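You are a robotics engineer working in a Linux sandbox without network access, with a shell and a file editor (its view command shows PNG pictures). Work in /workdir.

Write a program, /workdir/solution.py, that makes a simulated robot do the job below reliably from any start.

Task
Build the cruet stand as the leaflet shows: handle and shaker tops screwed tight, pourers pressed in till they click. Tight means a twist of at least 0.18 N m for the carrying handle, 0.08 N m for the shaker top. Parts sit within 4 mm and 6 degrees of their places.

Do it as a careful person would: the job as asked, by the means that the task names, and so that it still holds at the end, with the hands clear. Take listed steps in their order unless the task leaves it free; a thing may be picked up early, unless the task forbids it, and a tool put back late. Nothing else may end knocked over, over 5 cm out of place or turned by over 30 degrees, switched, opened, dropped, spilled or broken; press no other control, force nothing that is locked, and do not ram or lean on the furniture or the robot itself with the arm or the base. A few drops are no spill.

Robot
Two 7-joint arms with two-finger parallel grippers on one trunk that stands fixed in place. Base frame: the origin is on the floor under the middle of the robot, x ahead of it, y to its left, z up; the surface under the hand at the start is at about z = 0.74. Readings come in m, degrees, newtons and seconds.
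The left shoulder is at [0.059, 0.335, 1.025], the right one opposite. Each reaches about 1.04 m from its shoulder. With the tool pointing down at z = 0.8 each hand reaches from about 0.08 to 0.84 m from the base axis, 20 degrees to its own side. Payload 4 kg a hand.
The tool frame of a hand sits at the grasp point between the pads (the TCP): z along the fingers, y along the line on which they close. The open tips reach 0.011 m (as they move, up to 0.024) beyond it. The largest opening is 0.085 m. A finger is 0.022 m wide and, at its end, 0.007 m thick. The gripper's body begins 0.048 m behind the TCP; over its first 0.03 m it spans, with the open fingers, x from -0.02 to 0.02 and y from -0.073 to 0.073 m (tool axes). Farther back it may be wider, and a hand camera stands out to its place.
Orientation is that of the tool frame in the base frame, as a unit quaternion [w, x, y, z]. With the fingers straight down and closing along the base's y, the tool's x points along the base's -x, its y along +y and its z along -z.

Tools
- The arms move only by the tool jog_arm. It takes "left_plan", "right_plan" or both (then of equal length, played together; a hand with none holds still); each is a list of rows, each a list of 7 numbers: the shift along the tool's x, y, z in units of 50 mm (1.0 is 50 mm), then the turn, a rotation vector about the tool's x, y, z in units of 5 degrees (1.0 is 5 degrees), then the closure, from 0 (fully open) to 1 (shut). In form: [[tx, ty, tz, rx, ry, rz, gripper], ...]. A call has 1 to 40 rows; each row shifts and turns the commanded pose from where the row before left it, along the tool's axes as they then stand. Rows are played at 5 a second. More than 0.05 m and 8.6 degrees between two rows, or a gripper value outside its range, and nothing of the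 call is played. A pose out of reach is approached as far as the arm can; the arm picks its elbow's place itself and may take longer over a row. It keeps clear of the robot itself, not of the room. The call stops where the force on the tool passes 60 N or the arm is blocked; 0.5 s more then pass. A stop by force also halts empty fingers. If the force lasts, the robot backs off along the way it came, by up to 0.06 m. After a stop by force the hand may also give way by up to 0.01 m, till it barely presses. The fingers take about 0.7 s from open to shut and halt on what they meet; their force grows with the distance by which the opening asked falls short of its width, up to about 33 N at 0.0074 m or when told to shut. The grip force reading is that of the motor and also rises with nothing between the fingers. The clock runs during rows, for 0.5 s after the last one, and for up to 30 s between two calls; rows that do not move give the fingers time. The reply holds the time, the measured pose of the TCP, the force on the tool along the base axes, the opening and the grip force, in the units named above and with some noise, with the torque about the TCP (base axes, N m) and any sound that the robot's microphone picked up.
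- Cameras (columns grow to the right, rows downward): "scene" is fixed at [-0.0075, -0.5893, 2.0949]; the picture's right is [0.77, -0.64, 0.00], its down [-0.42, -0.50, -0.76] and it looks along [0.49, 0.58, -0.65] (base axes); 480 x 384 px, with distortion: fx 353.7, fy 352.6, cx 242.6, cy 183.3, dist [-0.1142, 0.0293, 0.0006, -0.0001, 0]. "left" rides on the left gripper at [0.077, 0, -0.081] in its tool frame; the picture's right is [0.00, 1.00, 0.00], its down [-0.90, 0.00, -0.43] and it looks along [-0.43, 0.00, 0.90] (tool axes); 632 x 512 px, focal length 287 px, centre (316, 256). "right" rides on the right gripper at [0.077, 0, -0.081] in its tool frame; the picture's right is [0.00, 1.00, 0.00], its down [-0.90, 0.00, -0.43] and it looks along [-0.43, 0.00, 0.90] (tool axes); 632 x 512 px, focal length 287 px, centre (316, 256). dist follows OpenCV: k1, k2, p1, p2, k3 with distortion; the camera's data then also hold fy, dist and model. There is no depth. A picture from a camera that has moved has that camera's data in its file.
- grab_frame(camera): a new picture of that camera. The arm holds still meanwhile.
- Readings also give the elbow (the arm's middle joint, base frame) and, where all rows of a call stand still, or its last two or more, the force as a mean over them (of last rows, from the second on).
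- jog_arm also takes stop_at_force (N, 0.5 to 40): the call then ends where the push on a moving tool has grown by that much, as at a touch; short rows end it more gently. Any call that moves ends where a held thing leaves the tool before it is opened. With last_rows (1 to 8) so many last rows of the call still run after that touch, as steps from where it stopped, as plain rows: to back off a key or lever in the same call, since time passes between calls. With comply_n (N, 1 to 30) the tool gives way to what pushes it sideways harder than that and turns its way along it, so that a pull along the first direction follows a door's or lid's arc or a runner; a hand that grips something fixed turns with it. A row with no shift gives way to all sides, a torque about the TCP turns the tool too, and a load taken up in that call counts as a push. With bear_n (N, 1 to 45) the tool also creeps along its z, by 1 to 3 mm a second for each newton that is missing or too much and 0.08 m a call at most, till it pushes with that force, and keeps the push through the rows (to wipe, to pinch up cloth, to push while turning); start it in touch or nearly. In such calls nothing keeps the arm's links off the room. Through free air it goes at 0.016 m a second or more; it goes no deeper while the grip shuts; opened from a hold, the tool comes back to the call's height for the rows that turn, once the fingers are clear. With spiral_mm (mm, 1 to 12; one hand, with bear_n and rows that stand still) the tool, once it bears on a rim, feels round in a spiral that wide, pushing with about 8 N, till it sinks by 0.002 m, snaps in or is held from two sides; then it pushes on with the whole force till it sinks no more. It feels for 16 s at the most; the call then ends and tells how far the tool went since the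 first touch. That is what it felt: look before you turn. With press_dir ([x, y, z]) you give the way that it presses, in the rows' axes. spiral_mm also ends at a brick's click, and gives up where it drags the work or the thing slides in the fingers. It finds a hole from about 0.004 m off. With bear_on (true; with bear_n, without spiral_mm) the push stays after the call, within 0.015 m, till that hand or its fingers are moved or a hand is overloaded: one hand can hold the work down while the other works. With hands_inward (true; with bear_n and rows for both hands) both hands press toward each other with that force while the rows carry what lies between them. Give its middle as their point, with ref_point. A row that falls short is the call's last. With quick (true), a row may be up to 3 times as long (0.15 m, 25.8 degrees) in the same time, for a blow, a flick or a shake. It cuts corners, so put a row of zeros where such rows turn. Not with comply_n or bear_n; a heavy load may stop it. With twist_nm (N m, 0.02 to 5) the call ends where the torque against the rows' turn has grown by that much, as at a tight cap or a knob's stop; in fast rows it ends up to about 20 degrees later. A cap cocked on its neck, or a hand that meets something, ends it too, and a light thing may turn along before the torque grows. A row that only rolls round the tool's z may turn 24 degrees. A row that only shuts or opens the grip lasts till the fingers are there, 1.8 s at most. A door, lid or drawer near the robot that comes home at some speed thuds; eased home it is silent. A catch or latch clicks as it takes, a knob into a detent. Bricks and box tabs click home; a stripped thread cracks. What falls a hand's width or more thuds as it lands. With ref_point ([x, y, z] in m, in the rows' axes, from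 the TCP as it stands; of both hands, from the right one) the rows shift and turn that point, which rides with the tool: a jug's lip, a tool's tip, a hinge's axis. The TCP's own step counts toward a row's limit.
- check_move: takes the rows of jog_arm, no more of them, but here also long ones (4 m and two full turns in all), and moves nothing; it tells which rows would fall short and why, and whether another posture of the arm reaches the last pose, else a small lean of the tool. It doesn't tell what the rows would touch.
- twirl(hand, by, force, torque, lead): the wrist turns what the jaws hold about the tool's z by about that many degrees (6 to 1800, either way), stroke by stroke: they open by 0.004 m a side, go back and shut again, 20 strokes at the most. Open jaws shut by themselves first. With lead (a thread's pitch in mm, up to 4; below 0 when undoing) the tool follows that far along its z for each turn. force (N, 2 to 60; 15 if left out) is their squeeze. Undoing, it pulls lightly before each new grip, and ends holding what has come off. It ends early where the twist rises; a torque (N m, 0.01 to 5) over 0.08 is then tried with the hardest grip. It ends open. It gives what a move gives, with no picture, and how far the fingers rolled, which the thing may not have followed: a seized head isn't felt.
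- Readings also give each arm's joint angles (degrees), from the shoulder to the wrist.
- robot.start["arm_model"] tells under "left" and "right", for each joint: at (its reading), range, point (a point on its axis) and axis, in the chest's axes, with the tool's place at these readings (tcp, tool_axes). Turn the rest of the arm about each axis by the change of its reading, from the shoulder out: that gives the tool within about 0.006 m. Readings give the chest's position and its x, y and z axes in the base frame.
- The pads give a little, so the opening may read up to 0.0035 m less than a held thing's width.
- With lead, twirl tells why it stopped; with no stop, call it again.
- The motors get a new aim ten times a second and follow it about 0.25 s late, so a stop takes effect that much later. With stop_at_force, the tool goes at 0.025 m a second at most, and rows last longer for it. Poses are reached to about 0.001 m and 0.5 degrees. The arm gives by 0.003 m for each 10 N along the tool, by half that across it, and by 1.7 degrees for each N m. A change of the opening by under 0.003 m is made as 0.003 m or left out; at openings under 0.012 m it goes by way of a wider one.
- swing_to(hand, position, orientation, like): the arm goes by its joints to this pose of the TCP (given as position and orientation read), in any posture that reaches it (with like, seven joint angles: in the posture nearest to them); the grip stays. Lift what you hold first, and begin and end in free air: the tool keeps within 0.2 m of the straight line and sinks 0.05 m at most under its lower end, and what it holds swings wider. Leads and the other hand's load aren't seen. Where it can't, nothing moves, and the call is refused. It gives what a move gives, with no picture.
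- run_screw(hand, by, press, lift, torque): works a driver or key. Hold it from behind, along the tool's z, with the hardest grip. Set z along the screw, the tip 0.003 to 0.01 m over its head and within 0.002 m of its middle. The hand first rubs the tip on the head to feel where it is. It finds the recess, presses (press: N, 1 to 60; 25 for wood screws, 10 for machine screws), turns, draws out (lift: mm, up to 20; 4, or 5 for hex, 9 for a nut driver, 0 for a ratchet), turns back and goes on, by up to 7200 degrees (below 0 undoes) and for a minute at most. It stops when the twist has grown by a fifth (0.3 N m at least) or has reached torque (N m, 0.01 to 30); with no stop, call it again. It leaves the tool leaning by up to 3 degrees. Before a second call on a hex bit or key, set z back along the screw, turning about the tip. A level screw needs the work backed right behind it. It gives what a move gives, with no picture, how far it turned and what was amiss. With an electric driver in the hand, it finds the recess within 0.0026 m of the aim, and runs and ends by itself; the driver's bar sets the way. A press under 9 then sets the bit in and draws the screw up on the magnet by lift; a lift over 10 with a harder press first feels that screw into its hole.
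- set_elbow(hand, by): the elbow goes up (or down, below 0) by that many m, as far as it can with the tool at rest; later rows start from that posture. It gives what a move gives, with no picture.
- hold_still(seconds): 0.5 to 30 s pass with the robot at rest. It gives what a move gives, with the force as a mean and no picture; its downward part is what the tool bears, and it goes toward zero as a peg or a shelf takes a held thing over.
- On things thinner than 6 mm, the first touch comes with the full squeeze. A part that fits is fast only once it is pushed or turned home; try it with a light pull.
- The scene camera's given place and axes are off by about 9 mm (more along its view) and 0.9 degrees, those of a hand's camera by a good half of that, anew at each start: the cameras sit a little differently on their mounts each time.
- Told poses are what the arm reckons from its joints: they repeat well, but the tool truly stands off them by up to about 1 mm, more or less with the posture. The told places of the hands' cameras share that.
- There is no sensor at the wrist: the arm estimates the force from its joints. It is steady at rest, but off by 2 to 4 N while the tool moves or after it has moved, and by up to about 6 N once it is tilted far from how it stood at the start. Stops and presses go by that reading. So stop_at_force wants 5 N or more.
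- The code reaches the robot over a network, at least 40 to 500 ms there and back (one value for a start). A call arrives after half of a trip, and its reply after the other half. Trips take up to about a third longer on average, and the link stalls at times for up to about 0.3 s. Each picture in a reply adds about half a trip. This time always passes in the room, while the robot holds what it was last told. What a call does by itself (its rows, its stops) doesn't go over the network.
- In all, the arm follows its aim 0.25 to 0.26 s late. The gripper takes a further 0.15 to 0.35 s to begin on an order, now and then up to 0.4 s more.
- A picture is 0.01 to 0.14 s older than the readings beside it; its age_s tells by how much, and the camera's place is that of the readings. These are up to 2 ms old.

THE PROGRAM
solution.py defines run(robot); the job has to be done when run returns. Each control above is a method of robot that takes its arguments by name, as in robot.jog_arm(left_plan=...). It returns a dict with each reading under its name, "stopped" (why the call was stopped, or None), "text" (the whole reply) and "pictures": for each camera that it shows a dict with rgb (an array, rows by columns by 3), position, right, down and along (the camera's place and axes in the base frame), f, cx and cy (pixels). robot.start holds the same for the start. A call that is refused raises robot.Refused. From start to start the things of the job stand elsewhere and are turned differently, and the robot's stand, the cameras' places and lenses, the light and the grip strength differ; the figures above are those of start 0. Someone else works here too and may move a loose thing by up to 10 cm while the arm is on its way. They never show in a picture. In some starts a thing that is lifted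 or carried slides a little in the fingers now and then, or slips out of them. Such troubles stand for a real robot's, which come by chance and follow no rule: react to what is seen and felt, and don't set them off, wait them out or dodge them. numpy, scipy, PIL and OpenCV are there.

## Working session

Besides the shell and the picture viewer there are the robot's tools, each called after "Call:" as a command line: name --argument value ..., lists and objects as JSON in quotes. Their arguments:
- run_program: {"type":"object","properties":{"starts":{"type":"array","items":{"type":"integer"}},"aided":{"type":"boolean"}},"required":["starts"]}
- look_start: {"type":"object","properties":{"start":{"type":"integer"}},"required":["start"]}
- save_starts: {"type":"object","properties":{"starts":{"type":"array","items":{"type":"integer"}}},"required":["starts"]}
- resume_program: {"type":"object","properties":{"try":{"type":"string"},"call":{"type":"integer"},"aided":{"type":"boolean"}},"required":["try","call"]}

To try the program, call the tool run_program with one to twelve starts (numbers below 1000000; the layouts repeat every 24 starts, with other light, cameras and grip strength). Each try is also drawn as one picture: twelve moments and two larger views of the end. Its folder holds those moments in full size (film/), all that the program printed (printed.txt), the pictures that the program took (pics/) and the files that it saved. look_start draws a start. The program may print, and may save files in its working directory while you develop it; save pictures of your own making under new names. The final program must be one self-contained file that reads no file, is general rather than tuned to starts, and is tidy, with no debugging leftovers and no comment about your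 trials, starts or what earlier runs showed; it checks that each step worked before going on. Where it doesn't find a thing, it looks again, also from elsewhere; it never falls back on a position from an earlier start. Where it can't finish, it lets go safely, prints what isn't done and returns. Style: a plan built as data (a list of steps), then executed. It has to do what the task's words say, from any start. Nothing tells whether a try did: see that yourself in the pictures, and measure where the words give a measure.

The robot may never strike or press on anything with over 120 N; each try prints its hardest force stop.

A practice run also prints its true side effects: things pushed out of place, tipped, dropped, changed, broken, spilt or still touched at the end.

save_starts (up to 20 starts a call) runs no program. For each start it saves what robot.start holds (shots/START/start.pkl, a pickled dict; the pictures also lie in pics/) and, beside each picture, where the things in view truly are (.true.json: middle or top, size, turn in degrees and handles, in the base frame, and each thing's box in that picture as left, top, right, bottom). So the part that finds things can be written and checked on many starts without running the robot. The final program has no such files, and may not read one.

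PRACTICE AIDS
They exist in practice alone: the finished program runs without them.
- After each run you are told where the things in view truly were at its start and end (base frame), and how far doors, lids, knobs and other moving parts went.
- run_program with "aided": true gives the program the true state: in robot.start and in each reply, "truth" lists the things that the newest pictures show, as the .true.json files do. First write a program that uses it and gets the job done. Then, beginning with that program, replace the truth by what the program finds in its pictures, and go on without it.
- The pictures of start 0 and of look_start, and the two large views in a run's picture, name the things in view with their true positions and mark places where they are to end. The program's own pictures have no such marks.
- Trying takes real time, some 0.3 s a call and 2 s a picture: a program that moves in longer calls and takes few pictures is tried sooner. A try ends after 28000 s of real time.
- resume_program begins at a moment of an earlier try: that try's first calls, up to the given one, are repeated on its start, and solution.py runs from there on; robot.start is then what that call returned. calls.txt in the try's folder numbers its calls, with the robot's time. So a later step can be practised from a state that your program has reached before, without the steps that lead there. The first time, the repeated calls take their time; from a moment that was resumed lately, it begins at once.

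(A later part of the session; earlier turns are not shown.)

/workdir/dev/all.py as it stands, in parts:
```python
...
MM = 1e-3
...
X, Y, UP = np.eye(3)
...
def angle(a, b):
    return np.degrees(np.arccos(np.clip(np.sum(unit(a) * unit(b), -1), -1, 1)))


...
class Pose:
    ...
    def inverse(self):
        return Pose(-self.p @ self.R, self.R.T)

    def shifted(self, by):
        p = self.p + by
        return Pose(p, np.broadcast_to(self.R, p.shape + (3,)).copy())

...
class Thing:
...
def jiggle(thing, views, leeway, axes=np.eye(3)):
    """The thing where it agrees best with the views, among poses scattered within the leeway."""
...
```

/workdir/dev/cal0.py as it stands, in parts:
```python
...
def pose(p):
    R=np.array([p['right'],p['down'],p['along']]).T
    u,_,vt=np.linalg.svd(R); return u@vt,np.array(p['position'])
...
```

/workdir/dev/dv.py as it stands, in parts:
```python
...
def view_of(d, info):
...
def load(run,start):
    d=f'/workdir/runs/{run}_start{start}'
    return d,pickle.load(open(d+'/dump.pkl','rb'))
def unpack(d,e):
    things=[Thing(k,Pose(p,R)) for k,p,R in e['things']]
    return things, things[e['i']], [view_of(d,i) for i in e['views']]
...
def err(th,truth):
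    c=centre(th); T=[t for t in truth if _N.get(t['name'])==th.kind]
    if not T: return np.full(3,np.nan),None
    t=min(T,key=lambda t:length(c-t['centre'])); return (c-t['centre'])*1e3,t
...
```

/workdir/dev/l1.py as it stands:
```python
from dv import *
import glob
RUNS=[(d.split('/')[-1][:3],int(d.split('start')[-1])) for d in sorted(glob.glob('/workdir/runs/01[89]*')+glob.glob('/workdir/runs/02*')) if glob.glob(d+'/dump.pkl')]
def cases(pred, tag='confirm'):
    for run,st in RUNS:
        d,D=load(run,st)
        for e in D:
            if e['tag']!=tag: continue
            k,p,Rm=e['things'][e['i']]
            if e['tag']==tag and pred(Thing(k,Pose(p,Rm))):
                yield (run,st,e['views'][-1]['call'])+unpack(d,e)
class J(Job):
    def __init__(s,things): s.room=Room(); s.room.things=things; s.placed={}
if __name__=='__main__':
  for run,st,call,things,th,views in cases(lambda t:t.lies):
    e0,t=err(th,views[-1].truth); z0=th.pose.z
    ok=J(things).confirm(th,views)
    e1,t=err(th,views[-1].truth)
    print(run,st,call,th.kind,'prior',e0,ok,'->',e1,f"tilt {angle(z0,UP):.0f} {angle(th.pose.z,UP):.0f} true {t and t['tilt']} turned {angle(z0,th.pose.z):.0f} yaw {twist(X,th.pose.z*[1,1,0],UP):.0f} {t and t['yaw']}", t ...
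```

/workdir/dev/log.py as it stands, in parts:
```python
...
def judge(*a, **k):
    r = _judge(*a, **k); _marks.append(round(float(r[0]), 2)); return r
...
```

```bash
cd /workdir/dev && cat > h6.py <<'EOF'
from l1 import *
import copy
def carried(view, by):
    v = copy.copy(view); v.eye = by @ view.eye; v.matrix = view.matrix @ by.R.T; return v
def fits(thing, views, axes):
    roll = 2 if isinstance(thing.shape, Slab) else 0.3
    m, f = judge(thing, views, [], (0.6, 0.3, 0.6, 0.3, 0.6, roll), axes)
    s = jiggle(thing, views, (4, 0.3, 6, 0.3, 4, roll), axes)
    m2, s = judge(s, views, [], (6, 0.3, 8, 0.3, 4, roll), axes, thing)
    return m, f, m2, s
if __name__=='__main__':
  for run,st in RUNS:
    d,D=load(run,st)
    for e,n in zip(D,D[1:]):
        if e['tag']=='hand' and n['tag']=='confirm' and n['views'][-1]['call']==e['views'][-1]['call']:
            k=e['things'][e['i']][0]
            if k not in sys.argv[1:]: continue
            things,th,_=unpack(d,e); v0,v1=[view_of(d,i) for i in n['views']]
            if angle(th.pose.z,UP)>3 and th.kind!='rail': continue
            both=[carried(v0,v1.tool@v0.tool.inverse()),v1]; out=[]
            for views in([v1],both):
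                m,f,m2,s=fits(th,views,v1.tool.R); out.append(f"{m:.2f} {m2-m:+.2f} {(s.pose.p-th.pose.p)@v1.tool.R*1e3} {angle(s.pose.z,th.pose.z):.0f}")
            for dx,dz in((3,0),(0,-4)):
                b=Thing(th.kind,th.pose.shifted(v1.tool.R@np.array([dx,0,dz])*MM))
                m,f,m2,s=fits(b,both,v1.tool.R); out.append(f"{m2-m:+.2f} {(s.pose.p-th.pose.p)@v1.tool.R*1e3} {angle(s.pose.z,th.pose.z):.0f}")
            print(run,st,v1.call,k[:6],err(th,v1.truth)[0],' | '.join(out))
EOF
python3 h6.py pourer top handle "salt shaker" "pepper shaker" "oil cruet" rail | sed 's/  */ /g'
```

```text
018 22 98 rail [ 0.2 0.1 -0.2] 1.26 -0.01 [ 0.2 -0.3 -0.1] 0 | 1.32 -0.03 [-0. -0.1 0.4] 0 | +0.31 [-0. -0.1 0.4] 0 | +0.76 [-0. -0.1 0.4] 0
018 22 178 handle [ 1.4 -0.5 1.6] 1.13 -0.00 [-0. -0.1 -0.4] 0 | 0.94 +0.04 [-1.3 -0.1 -0.2] 1 | +0.40 [-1.2 -0. -0.4] 1 | +0.23 [-1.2 -0. -0.4] 1
018 22 275 oil cr [ 1.7 -0.5 0. ] 1.12 +0.03 [ 0.2 -0. 2.2] 1 | 1.14 +0.08 [-0.1 -0.1 2.8] 1 | +0.42 [-0.1 -0.1 2.7] 1 | +0.33 [-0.2 -0.1 2.7] 1
018 23 100 rail [ 0.8 -1.6 0.7] 1.45 -0.01 [-0.6 -0.2 0.3] 0 | 1.16 +0.04 [-0.6 0. 1. ] 1 | +0.33 [-0.6 0. 1. ] 1 | +0.68 [-0.6 0. 1. ] 1
018 23 128 handle [ 1.6 0.1 -0.2] 1.20 +0.08 [-0.3 0. -2.2] 1 | 1.15 +0.11 [ 0.1 0. -2.5] 1 | +0.47 [ 0.1 0. -2.6] 1 | +0.25 [ 0.1 0. -2.7] 1
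018 23 233 oil cr [0.7 0.2 0.7] 1.06 +0.24 [-1.7 -0. 2.8] 0 | 1.24 +0.15 [-1.6 -0. 2.4] 1 | +0.18 [-1.6 -0. 2.3] 1 | +0.39 [-1.6 -0. 2.2] 1
018 23 291 pourer [0.7 0.5 0. ] 1.16 +0.06 [-1.6 -0. 1.2] 1 | 1.04 +0.05 [-2.5 0. 1.8] 1 | +0.47 [-2.1 0. 1.1] 1 | +0.38 [-2.1 0. 1.1] 1
018 5 120 rail [-0.5 0.5 -0.5] 1.38 +0.01 [0.1 0.3 0.2] 0 | 1.39 +0.04 [ 0.3 0.6 -0.1] 0 | +0.53 [ 0.3 0.6 -0.1] 0 | +0.99 [ 0.3 0.6 -0.1] 0
018 5 209 handle [-0.6 0.9 1.8] 0.91 +0.17 [-0.1 0. 0.3] 1 | 1.06 +0.07 [ 0.3 0. -0.3] 1 | +0.13 [ 0.4 0. -0.5] 1 | +0.40 [ 0.3 0. -0.5] 1
018 7 98 rail [-0.6 -0.1 -0.4] 1.46 -0.00 [-0.1 0.1 0.1] 0 | 1.46 +0.02 [0.2 0.1 0.2] 0 | +0.51 [0.2 0.1 0.2] 0 | +0.79 [0.2 0.1 0.2] 0
018 7 125 handle [-0.3 -0.5 -0.6] 1.05 +0.08 [-0.1 0.1 -2.8] 1 | 1.08 +0.07 [ 0.1 0.2 -2.9] 1 | +0.48 [ 0.1 0.2 -3. ] 1 | +0.10 [ 0.1 0.2 -3.1] 1
018 7 170 oil cr [ 0. 0.6 -0.3] 1.55 +0.05 [-0.7 0.1 0.9] 1 | 1.59 +0.03 [-1. 0. 0.5] 1 | +0.68 [-1. 0. 0.4] 1 | +0.26 [-1. 0. 0.4] 0
018 7 276 pourer [-1.1 -1.1 0.2] 1.27 +0.03 [-1.4 -0. 1. ] 1 | 1.26 +0.01 [-1.5 -0. 1.4] 0 | +0.58 [-1.2 -0. 1. ] 1 | +0.54 [-1.3 -0. 1. ] 1
018 7 324 pourer [-0.5 -0.6 -0.4] 0.71 +0.24 [-0.2 0. -1.3] 1 | 0.92 +0.11 [-0.1 0.1 -1.4] 1 | +0.68 [ 0.2 0. -1.9] 1 | +0.39 [ 0.1 0. -1.9] 1
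019 1 98 rail [ 0.1 -1.1 -1.6] 1.35 +0.12 [-2. -0.1 -0.4] 0 | 1.34 +0.02 [-1.6 -0.1 -0.3] 0 | +0.71 [-1.6 -0.1 -0.3] 0 | +0.52 [-1.6 -0.1 -0.3] 0
019 1 199 handle [0.5 1. 0.2] 0.91 +0.09 [-0.1 -0.1 -1.4] 1 | 0.95 +0.09 [ 0. -0.2 -1.7] 1 | +0.25 [ 0. -0.2 -1.8] 1 | +0.31 [ 0. -0.2 -1.8] 1
019 1 338 handle [-3.2 1.5 -5.4] 1.17 +0.10 [1.2 0.2 0.8] 0 | 1.29 +0.04 [ 2. 0.2 -2.1] 1 | +0.20 [ 3.2 0. -6.5] 0 | +0.23 [ 3.2 0. -6.5] 0
019 1 429 handle [-1.3 -0.8 -5. ] 0.95 +0.19 [-0.4 -0.1 -6.1] 2 | 1.08 +0.15 [ 0.1 -0. -6.5] 2 | +0.58 [ 0.1 -0. -6.6] 2 | +0.13 [ 0.1 -0. -6.6] 2
019 10 137 rail [-0.6 0.7 -1.2] 1.47 -0.02 [-0.7 0. -0.3] 0 | 1.52 +0.00 [-0.9 -0. 0. ] 0 | +0.70 [-0.9 -0. 0. ] 0 | +0.79 [-0.9 -0. 0. ] 0
019 22 99 rail [ 0.6 0.8 -0.7] 1.15 +0.13 [-0.1 -0.3 -1.2] 1 | 1.21 +0.02 [-0.2 -0.1 -0.6] 0 | +0.39 [-0.2 -0.1 -0.6] 0 | +0.53 [-0.2 -0.1 -0.6] 0
019 22 238 handle [-0. -0. 2.1] 1.16 +0.01 [ 0.7 -0.1 -1.1] 0 | 1.16 +0.02 [ 0.4 -0.1 -0.9] 0 | +0.30 [ 0.4 -0.1 -1.1] 0 | +0.29 [ 0.4 -0.1 -1.1] 0
019 22 339 oil cr [ 1.2 -1. 2.8] 1.13 +0.27 [-1. -0. 2.7] 0 | 1.28 +0.16 [-1.2 0. 2.8] 0 | +0.32 [-1.2 0. 2.8] 0 | +0.39 [-1.2 0. 2.7] 0
019 22 455 pourer [-0. 0. 0.8] 1.03 +0.09 [-2.6 -0. 1.5] 1 | 1.06 +0.10 [-1.1 -0. -0.8] 1 | +0.53 [-1.5 -0. -0.4] 2 | +0.51 [-1.3 -0. -0.7] 2
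019 22 500 pourer [ 1. -0.5 -0.5] 0.67 +0.32 [-0.7 -0. -1. ] 0 | 0.84 +0.20 [-0.6 -0. -0.9] 1 | +0.40 [ 0.6 -0. -2.9] 0 | +0.11 [-0.7 -0. -1.5] 1
019 22 512 pourer [ 1.2 -0.6 1.3] 0.93 +0.16 [-2.4 0. 3.4] 0 | 0.98 +0.15 [-2.6 -0. 3.9] 0 | +0.45 [-2.4 -0. 3.4] 0 | +0.76 [-2.4 -0. 3.4] 0
019 22 524 pourer [ 1.1 -0.2 1.1] 0.75 +0.06 [-1.9 -0. 2.2] 1 | 0.83 +0.11 [-3.3 0. 4.6] 0 | +0.34 [-2.8 0. 3.7] 1 | +0.55 [-3. 0. 4.] 1
019 22 563 pourer [ 0.1 -0.7 1.5] 0.61 +0.13 [-0.3 -0. -1.1] 1 | 0.77 +0.09 [-0.2 -0. -1.1] 1 | +0.31 [ 0.2 -0. -1.7] 2 | +0.39 [ 0.2 -0. -1.6] 1
019 22 612 salt s [-1. -0.3 -0.3] 1.13 +0.01 [-0.2 0.1 0.4] 1 | 1.06 +0.02 [-0.6 0.1 1.4] 0 | +0.32 [ 0.2 0.1 -1. ] 1 | +0.49 [-0.4 0.1 0.9] 1
019 22 642 pepper [-0.1 0.7 -0.7] 1.14 +0.20 [-2.4 -0.1 1.7] 0 | 1.19 +0.14 [-2.1 0.1 1.8] 0 | +0.51 [-2. 0.1 1.6] 0 | +0.28 [-2.1 0.1 1.5] 0
019 22 672 top [-0.6 0.3 0.1] 1.45 +0.01 [ 0.1 -0.1 -0.1] 0 | 1.40 +0.02 [-0.1 0.1 -0.4] 0 | +0.93 [ 0.2 0. -0.8] 0 | +0.40 [ 0.2 0. -0.8] 0
019 23 98 rail [ 1.3 -0.5 -0.8] 1.45 -0.01 [-0.5 -0.2 0.1] 0 | 1.47 -0.01 [ 0.1 -0.3 -0.2] 0 | +0.55 [ 0.1 -0.3 -0.2] 0 | +0.68 [ 0.1 -0.3 -0.2] 0
019 23 128 handle [1.6 0.2 0.3] 1.17 +0.08 [ 0. 0.1 -2.2] 1 | 1.13 +0.08 [ 0.3 0.2 -2.2] 1 | +0.40 [ 0.4 0.2 -2.3] 1 | +0.24 [ 0.4 0.2 -2.4] 1
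019 23 234 oil cr [ 1.4 -0.5 3.7] 1.39 +0.15 [0.4 0.1 1.2] 1 | 1.40 +0.04 [-0. 0.1 0.5] 0 | +0.20 [-0. 0.1 0.3] 1 | +0.24 [-0. 0.1 0.1] 1
019 23 298 pourer [1.1 0.5 0.8] 1.01 +0.05 [-0.7 -0. 0.1] 1 | 1.04 +0.05 [-1. 0. 0.5] 1 | +0.51 [-0.3 0. -0.3] 0 | +0.46 [-0.3 0. -0.2] 0
019 23 426 pourer [ 0.9 0.9 -2. ] 0.50 +0.23 [-0.8 -0. -1.4] 0 | 0.48 +0.27 [-2.2 -0.1 -0.3] 0 | +0.59 [-1.9 -0.2 1.2] 2 | +0.12 [-1.8 -0.1 -0.9] 0
019 23 438 pourer [ 4.7 0.6 -4.5] 1.18 +0.07 [ 0.2 -0.1 0.1] 1 | 1.12 +0.05 [-0.3 -0.1 0.8] 2 | +0.50 [-0. -0.1 0.4] 1 | +0.45 [-0.4 -0.1 0.7] 1
019 23 450 pourer [ 4.5 1. -4.6] 0.86 +0.21 [-1.6 -0.1 0.8] 1 | 1.10 +0.12 [-0.7 -0.2 1.1] 2 | +0.72 [-0.4 -0.2 0.7] 2 | +0.58 [-0.5 -0.2 0.7] 2
019 7 99 rail [ 0.5 -0.1 -0.7] 1.44 +0.00 [-0.1 0.3 0.2] 0 | 1.52 +0.01 [-0. 0.3 0.1] 0 | +0.71 [-0. 0.3 0. ] 0 | +0.73 [-0. 0.3 0. ] 0
019 7 130 handle [-0.6 -1.3 0.2] 0.96 +0.16 [-0.8 -0.1 -2.7] 1 | 1.10 +0.13 [-0.6 -0.1 -3.3] 1 | +0.51 [-0.5 -0.1 -3.4] 1 | +0.11 [-0.5 -0.1 -3.5] 1
019 7 177 oil cr [-1.2 0.2 -0.5] 1.36 +0.04 [-0.1 -0. 2. ] 0 | 1.34 +0.05 [-0.1 -0. 2.3] 0 | +0.22 [-0.1 -0. 2.2] 0 | +0.50 [-0.1 -0. 2.2] 0
019 7 286 pourer [-1.7 -0.6 0.1] 0.95 +0.00 [ 1. 0.1 -1.7] 0 | 1.09 -0.00 [ 0. 0.1 -0.9] 0 | +0.51 [ 0.2 0.1 -1.2] 1 | +0.51 [ 0.2 0.1 -1.2] 1
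019 7 333 pourer [ 0.1 -0.1 -0.4] 0.69 +0.16 [-0.8 0.1 -1.2] 1 | 0.86 +0.06 [-0.7 0.1 -0.8] 1 | +0.47 [-0.4 0.1 -1.3] 1 | +0.25 [-0.5 0.1 -1.3] 1
019 7 500 salt s [-0.2 -0.1 0.2] 1.16 +0.15 [-1.1 -0.2 1.9] 0 | 1.22 +0.13 [-1.2 -0.1 2.1] 0 | +0.68 [-1.2 -0.1 2.1] 0 | +0.57 [-1.2 -0.1 2. ] 0
019 7 532 pepper [ 0.1 -0.2 -0.1] 0.86 +0.14 [-1.2 -0. 3.9] 0 | 0.87 +0.21 [-1.1 -0.1 4. ] 1 | +0.45 [-1. -0.1 3.9] 1 | +0.33 [-1. -0.1 3.8] 1
019 7 563 top [ 0.1 -0.7 -1.4] 0.97 +0.08 [ 0.8 -0.1 -2.3] 0 | 1.15 +0.06 [ 1.8 -0.1 -3.2] 0 | +0.90 [ 2. -0.1 -3.4] 0 | +0.56 [ 2. -0.1 -3.4] 0
```

```bash
cd /workdir && wc -l src/*.py dev/*.py dev/*.sh && cat src/a_shapes.py
```

```text
   322 src/a_shapes.py
   437 src/b_vision.py
   166 src/c_arms.py
   256 src/d_plan.py
   491 src/e_job.py
  1672 dev/all.py
    40 dev/base.py
    47 dev/c1.py
    48 dev/cal0.py
    13 dev/data.py
    47 dev/dv.py
    20 dev/e1.py
    22 dev/g1.py
    23 dev/g2.py
    29 dev/g3.py
    16 dev/g4.py
    30 dev/g5.py
     7 dev/g6.py
    15 dev/g7.py
     8 dev/g8.py
    26 dev/g9.py
    11 dev/h1.py
     9 dev/h2.py
    31 dev/h3.py
    21 dev/h4.py
    14 dev/h5.py
    26 dev/h6.py
    60 dev/kin.py
    19 dev/l1.py
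     9 dev/l2.py
    24 dev/l3.py
    35 dev/lib.py
    82 dev/log.py
    29 dev/meas.py
    42 dev/p1.py
    23 dev/p2.py
    18 dev/p3.py
    20 dev/p4.py
    10 dev/p5.py
    30 dev/plan_view.py
    24 dev/r1.py
    34 dev/resume.py
    16 dev/sheet.py
   145 dev/survey_solution.py
     9 dev/t1.py
    26 dev/t2.py
    32 dev/t3.py
    23 dev/t4.py
    15 dev/t5.py
    35 dev/t6.py
    18 dev/t7.py
    14 dev/t8.py
    26 dev/test_swing.py
    21 dev/test_top.py
    31 dev/x.py
     3 dev/build.sh
     3 dev/g5.sh
     4 dev/show.sh
  4727 total
"""Builds the cruet stand as its leaflet shows.

Both hand cameras survey the table, and the parts are found by fitting their outlines to the
pictures. The stand is drawn onto the free table in front of the robot. Each step of PLAN then
fetches one part, stands it up if it lies, sets it in, fastens it and checks the result.
"""
from contextlib import suppress
from dataclasses import dataclass, field
from functools import cache, cached_property
from itertools import combinations, product

import cv2
import numpy as np
from scipy.optimize import least_squares
from scipy.spatial.transform import Rotation

MM = 1e-3
TABLE = 0.74
X, Y, UP = np.eye(3)
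SCATTER = np.random.default_rng(0).normal(size=(400, 6))


class Trouble(Exception):
    """A step did not work out."""


# ---------------------------------------------------------------- geometry

def unit(v):
    v = np.asarray(v, float)
    return v / (np.linalg.norm(v, axis=-1, keepdims=True) + 1e-12)


def length(v):
    return np.linalg.norm(v, axis=-1)


def turn(axis, degrees):
    """Rotation matrix (or a stack of them) about an axis."""
    return Rotation.from_rotvec(unit(axis) * np.radians(degrees)[..., None]).as_matrix()


def angle(a, b):
    return np.degrees(np.arccos(np.clip(np.sum(unit(a) * unit(b), -1), -1, 1)))


def twist(a, b, axis):
    """The signed angle from a to b about an axis."""
    return np.degrees(np.arctan2(np.sum(np.cross(a, b) * axis, -1), np.sum(a * b, -1)))


def frame(z, x):
    """Axes with this z, and with x as near to the given x as can be."""
    z = unit(z)
    y = unit(np.cross(z, x + np.array([1e-7, 2e-7, 3e-7])))
    return np.stack(np.broadcast_arrays(np.cross(y, z), y, z), -1)


def steps(first, last, most):
    """The middles of equal pieces, none longer than most."""
    count = max(1, int(np.ceil(abs(last - first) / most)))
    return first + (np.arange(count) + 0.5) / count * (last - first)


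@dataclass
class Pose:
    """A place with three axes, or a stack of them."""
    p: np.ndarray
    R: np.ndarray = field(default_factory=lambda: np.eye(3))

    def __matmul__(self, other):
        if isinstance(other, Pose):
            return Pose(self.p + (self.R @ other.p[..., None])[..., 0], self.R @ other.R)
        return (self.p[:, None] if self.p.ndim > 1 else self.p) + other @ self.R.swapaxes(-1, -2)

    def __getitem__(self, index):
        return Pose(self.p[index], self.R[index])

    def inverse(self):
        return Pose(-self.p @ self.R, self.R.T)

    def shifted(self, by):
        p = self.p + by
        return Pose(p, np.broadcast_to(self.R, p.shape + (3,)).copy())

    def turned(self, rotation, about):
        """By a rotation vector in radians, about a point."""
        R = Rotation.from_rotvec(rotation).as_matrix()
        return Pose(about + R @ (self.p - about), R @ self.R)

    def spun(self, degrees):
        """About its own z."""
        return self @ Pose(np.zeros(np.shape(degrees) + (3,)), turn(UP, degrees))

    def gap(self, other):
        """Distance and angle to another pose."""
        return length(self.p - other.p), np.degrees(Rotation.from_matrix(self.R.T @ other.R).magnitude())

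    @property
    def z(self):
        return self.R[..., 2]


def stack(poses):
    return Pose(np.vstack([pose.p for pose in poses]), np.vstack([pose.R.reshape(-1, 3, 3) for pose in poses]))


def line(first, last, stride, sweep):
    """The poses on the straight way, so many m and degrees apart at most."""
    axis, tilt = np.cross(first.z, last.z), angle(first.z, last.z)
    roll = twist(turn(axis, tilt) @ first.R[:, 0], last.R[:, 0], last.z)
    count = int(np.ceil(max(1, length(last.p - first.p) / stride, np.hypot(tilt, roll) / sweep)))
    t = np.arange(1, count + 1) / count
    return Pose(first.p + t[:, None] * (last.p - first.p), turn(axis, t * tilt) @ first.R @ turn(UP, t * roll))


# ---------------------------------------------------------------- shapes

class Lathe:
    """A turned part, given from foot to top as (height, radius, paint from there on) in mm."""

    def __init__(self, *profile):
        self.z, self.r = np.array([corner[:2] for corner in profile]).T * MM
        self.height, self.reach = self.z[-1], self.z[-1] / 2 + self.r.max() / 2
        self.middle, self.belly = self.height / 2 * UP, self.z[self.r == self.r.max()].mean() * UP
        self.normals = unit(np.c_[np.diff(self.z), -np.diff(self.r)])
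        paints = [corner[2] for corner in profile[:-1]]
        limbs, rings, skin = [], [], []
        for i, paint in enumerate(paints):
            z, r, dz, dr = self.z[i], self.r[i], *np.diff([self.z, self.r])[:, i]
            for t in steps(0, 1, 3 * MM / np.hypot(dz, dr)):
                if dz > 0:
                    limbs += [(z + t * dz, r + t * dr, dr / dz, side) for side in (-1, 1)]
                skin += [(z + t * dz, r + t * dr, a, i, PAINTS[paint].index)
                         for a in steps(-np.pi, np.pi, 3 * MM / (r + t * dr))]
            if i and (paint != paints[i - 1] or self.normals[i] @ self.normals[i - 1] < 0.8):
                rings += [(z, r, a, i) for a in steps(-np.pi, np.pi, 3 * MM / r)]
        self.limbs, self.rings, self.skin = (np.array(rows).T for rows in (limbs, rings, skin))
        self.around = np.c_[self.skin[1] * np.cos(self.skin[2]),
                            self.skin[1] * np.sin(self.skin[2]), self.skin[0]]

    def radius(self, z):
        return np.interp(z, self.z, self.r)

    def distance(self, points):
        """From the surface, below zero inside."""
        z, r = points[..., 2, None], np.hypot(points[..., 0], points[..., 1])[..., None]
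        dz, dr = np.diff(self.z), np.diff(self.r)
        t = np.clip(((z - self.z[:-1]) * dz + (r - self.r[:-1]) * dr) / (dz**2 + dr**2), 0, 1)
        gap = np.hypot(z - self.z[:-1] - t * dz, r - self.r[:-1] - t * dr).min(-1)
        return np.where(r[..., 0] < self.radius(z[..., 0]), -gap, gap)

    def hides(self, points, eye):
        ray = eye - points
        nearest = -np.sum(points[:, :2] * ray[:, :2], 1) / (np.sum(ray[:, :2]**2, 1) + 1e-12)
        t = np.c_[(self.z - points[:, 2:]) / (ray[:, 2:] + 1e-9), nearest, 1.5 * MM / length(ray)]
        limit = np.c_[np.tile(self.r, (len(t), 1)), self.radius(points[:, 2:] + t[:, -2:] * ray[:, 2:])]
        off = length(points[:, None, :2] + t[..., None] * ray[:, None, :2])
        return ((t > 1e-3) & (t < 1) & (off < limit - 0.4 * MM)).any(1)

    def _facing(self, band, z, r, a, eye):
        out, up = self.normals[band.astype(int)].T
        return (out * (eye[0] * np.cos(a) - r) + up * (eye[2] - z)) / length(eye - self.middle)

    def outline(self, eye):
        """Points and directions of the edges that show from the eye. Faces seen at a grazing
        angle mirror what lies behind them, so their edges are left out, the more from afar."""
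        spin = frame(UP, eye)
        eye = eye @ spin
        z, r, slope, side = self.limbs
        cos = (r + slope * (eye[2] - z)) / (eye[0] + 1e-9)
        sin = side * np.sqrt(np.maximum(1 - cos**2, 0))
        points, tangents = [np.c_[r * cos, r * sin, z]], [np.c_[slope * cos, slope * sin, side**2]]
        z, r, a, band = self.rings
        points = np.vstack(points + [np.c_[r * np.cos(a), r * np.sin(a), z]])
        tangents = np.vstack(tangents + [np.c_[-np.sin(a), np.cos(a), 0 * a]])
        facing = np.maximum(self._facing(band, z, r, a, eye), self._facing(band - 1, z, r, a, eye))
        across = length(np.cross(unit(tangents), unit(eye - points)))[:len(cos)]
        grazing = 0.37 if length(eye - self.middle) > 0.22 else 0.18
        keep = np.r_[(abs(cos) < 0.95) & (across > grazing), facing > grazing] & ~self.hides(points, eye)
        return points[keep] @ spin.T, tangents[keep] @ spin.T

    def faces(self, eye):
        """Rows of (point, paint): on the surface that shows from the eye, and just beside it."""
        spin = frame(UP, eye)
        eye = eye @ spin
        z, r, a, band, paint = self.skin
        keep = (self._facing(band, z, r, a, eye) > 0.55) & ~self.hides(self.around, eye)
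        beside = np.c_[0 * r, np.sign(a) * (r + 4 * MM), z][self.normals[band.astype(int), 0] > 0.9]
        return (np.c_[self.around[keep] @ spin.T, paint[keep]],
                np.c_[beside @ spin.T, paint[self.normals[band.astype(int), 0] > 0.9]])


class Slab:
    """A plate with holes (x, y, radius) and posts (x, y, radius, top), in mm."""

    def __init__(self, size, paint, holes=(), posts=()):
        self.half, self.height = np.array(size[:2]) / 2 * MM, size[2] * MM
        self.middle, self.reach = self.height * UP, length(self.half)
        self.holes, self.posts = np.reshape(holes, (-1, 3)) * MM, np.reshape(posts, (-1, 4)) * MM
        a, b = self.half
        edges = [(x, side * b, self.height, 1, 0) for side in (-1, 1) for x in steps(-a, a, 6 * MM)]
        edges += [(side * a, y, self.height, 0, 1) for side in (-1, 1) for y in steps(-b, b, 6 * MM)]
        self.skirt = np.c_[edges, np.zeros(len(edges))] * [1, 1, 0, 1, 1, 1]
        for x, y, r, z in [(*hole, self.height) for hole in self.holes] + list(self.posts):
            edges += [(x + r * np.cos(t), y + r * np.sin(t), z, -np.sin(t), np.cos(t))
                      for t in steps(0, 2 * np.pi, 3 * MM / r)]
        self.edges = np.c_[edges, np.zeros(len(edges))]
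        top = np.array([(x, y, self.height) for x in steps(-a, a, 8 * MM) for y in steps(-b, b, 8 * MM)])
        self.top = top[self._inset(top) > 3 * MM]
        self.around = np.vstack([top, self.edges[:, :3], self.skirt[:, :3]])
        self.paint = PAINTS[paint].index

    def _inset(self, points):
        """How far the points lie within the plate's face."""
        beyond = abs(points[..., :2]) - self.half
        inset = -length(np.maximum(beyond, 0)) - np.minimum(beyond.max(-1), 0)
        for x, y, r in self.holes:
            inset = np.minimum(inset, length(points[..., :2] - [x, y]) - r)
        return inset

    def distance(self, points):
        z = points[..., 2]
        pairs = [(-self._inset(points), np.maximum(z - self.height, -z))]
        pairs += [(length(points[..., :2] - [x, y]) - r, z - top) for x, y, r, top in self.posts]
        return np.min([np.hypot(np.maximum(a, 0), np.maximum(b, 0)) + np.minimum(np.maximum(a, b), 0)
                       for a, b in pairs], 0)

    def hides(self, points, eye):
        t = (self.height - points[:, 2:]) / (eye[2] - points[:, 2:])
        return (t[:, 0] > 2e-3) & (self._inset(points + t * (eye - points)) > -0.5 * MM)

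    def outline(self, eye):
        edges = np.vstack([self.edges, self.skirt[self._inset(self.skirt[:, :3] + (
            eye - self.skirt[:, :3]) * self.height / eye[2]) < -1.5 * MM]])
        return edges[:, :3], edges[:, 3:]

    def faces(self, eye):
        beside = self.skirt[:, :3] * np.r_[1 + 10 * MM / self.half, 1] + self.middle
        return [np.c_[points, np.full(len(points), self.paint)] for points in (self.top, beside)]


@dataclass
class Paint:
    """Mean and spread of log brightness, log red/green and log blue/green."""
    index: int
    mean: tuple
    spread: tuple


PAINTS = {name: Paint(i, *look) for i, (name, look) in enumerate({
    "green": ((4.5, -0.26, -0.55), (0.6, 0.16, 0.2)),
    "brown": ((4.5, 0.57, -0.4), (0.5, 0.13, 0.11)),
    "white": ((5.5, 0.06, -0.14), (0.36, 0.07, 0.09)),
    "black": ((3.7, 0.07, -0.1), (0.58, 0.11, 0.11)),
    "blue": ((4.4, -0.08, 0.16), (0.7, 0.13, 0.16)),
    "red": ((4.5, 0.72, -0.19), (0.6, 0.14, 0.08)),
    "walnut": ((4.25, 0.34, -0.33), (0.36, 0.11, 0.16)),
    "birch": ((4.85, 0.17, -0.35), (0.4, 0.08, 0.12)),
    "chrome": ((4.9, 0.07, -0.11), (0.9, 0.09, 0.09)),
}.items())}


def cruet(paint):
    return Lathe((0, 0, paint), (0, 23, paint), (52, 23, "white"), (59, 23, paint), (62, 23, paint),
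                 (70, 21.5, paint), (77, 19, paint), (84, 15, paint), (89, 10.7, paint),
                 (112, 10.7, paint), (112, 5.7, "black"), (112, 0))


def shaker(paint):
    return Lathe((0, 0, paint), (0, 16.5, paint), (56, 16.5, paint), (58, 14.5, paint),
                 (58, 11.8, paint), (66, 11.8, paint), (66, 9, "black"), (66, 0))


RAIL_HOLES = [(-48, 26, 24.2), (48, 26, 24.2), (-52, -33, 17.5), (52, -33, 17.5), (0, -35, 15),
              (0, 26, 4.5), (-26, -9, 3.3), (26, -9, 3.3)]
SHAPES = {
    "red board": Slab((240, 190, 18), "red", posts=[(55, -60, 3.2, 30)]),
    "white board": Slab((240, 200, 10), "white"),
    "leaflet": Slab((420, 305, 3), "white"),
    "stand": Slab((160, 120, 16), "walnut", posts=[(0, 26, 12.5, 44), (0, 26, 3.8, 68),
                                                   (-26, -9, 6, 44), (26, -9, 6, 44)]),
    "rail": Slab((160, 120, 8), "walnut", holes=RAIL_HOLES),
    "oil cruet": cruet("green"),
    "vinegar cruet": cruet("brown"),
    "salt shaker": shaker("white"),
    "pepper shaker": shaker("black"),
    "pot": Lathe((0, 0, "blue"), (0, 14, "blue"), (54, 14, "blue"), (54, 10.5, "birch"),
                 (62, 7, "birch"), (65, 3, "birch"), (66, 0)),
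    "handle": Lathe((0, 0, "chrome"), (0, 12.5, "chrome"), (18, 12.5, "chrome"), (24, 5, "chrome"),
                    (100, 5, "walnut"), (100, 8, "walnut"), (107, 15, "walnut"),
                    (121, 15, "walnut"), (127, 10, "walnut"), (127, 0)),
    "pourer": Lathe((0, 0, "black"), (0, 5, "black"), (12, 5, "chrome"), (12, 10.5, "chrome"),
                    (22, 10.5, "chrome"), (26, 3.7, "chrome"), (52, 2.2, "chrome"), (52, 0)),
    "top": Lathe((0, 0, "chrome"), (0, 15, "chrome"), (12, 15, "chrome"), (17, 11, "chrome"), (17, 0)),
}


@dataclass(eq=False)
class Thing:
    kind: str
    pose: Pose

    @property
    def shape(self):
        return SHAPES[self.kind]

    @property
    def middle(self):
        return self.pose @ self.shape.middle

    @property
    def lies(self):
        return isinstance(self.shape, Lathe) and abs(self.pose.z[2]) < 0.7

    def distance(self, points):
        return self.shape.distance(self.pose.inverse() @ points)

    def hides(self, points, eye):
        back = self.pose.inverse()
        return self.shape.hides(back @ points, back @ eye)
```

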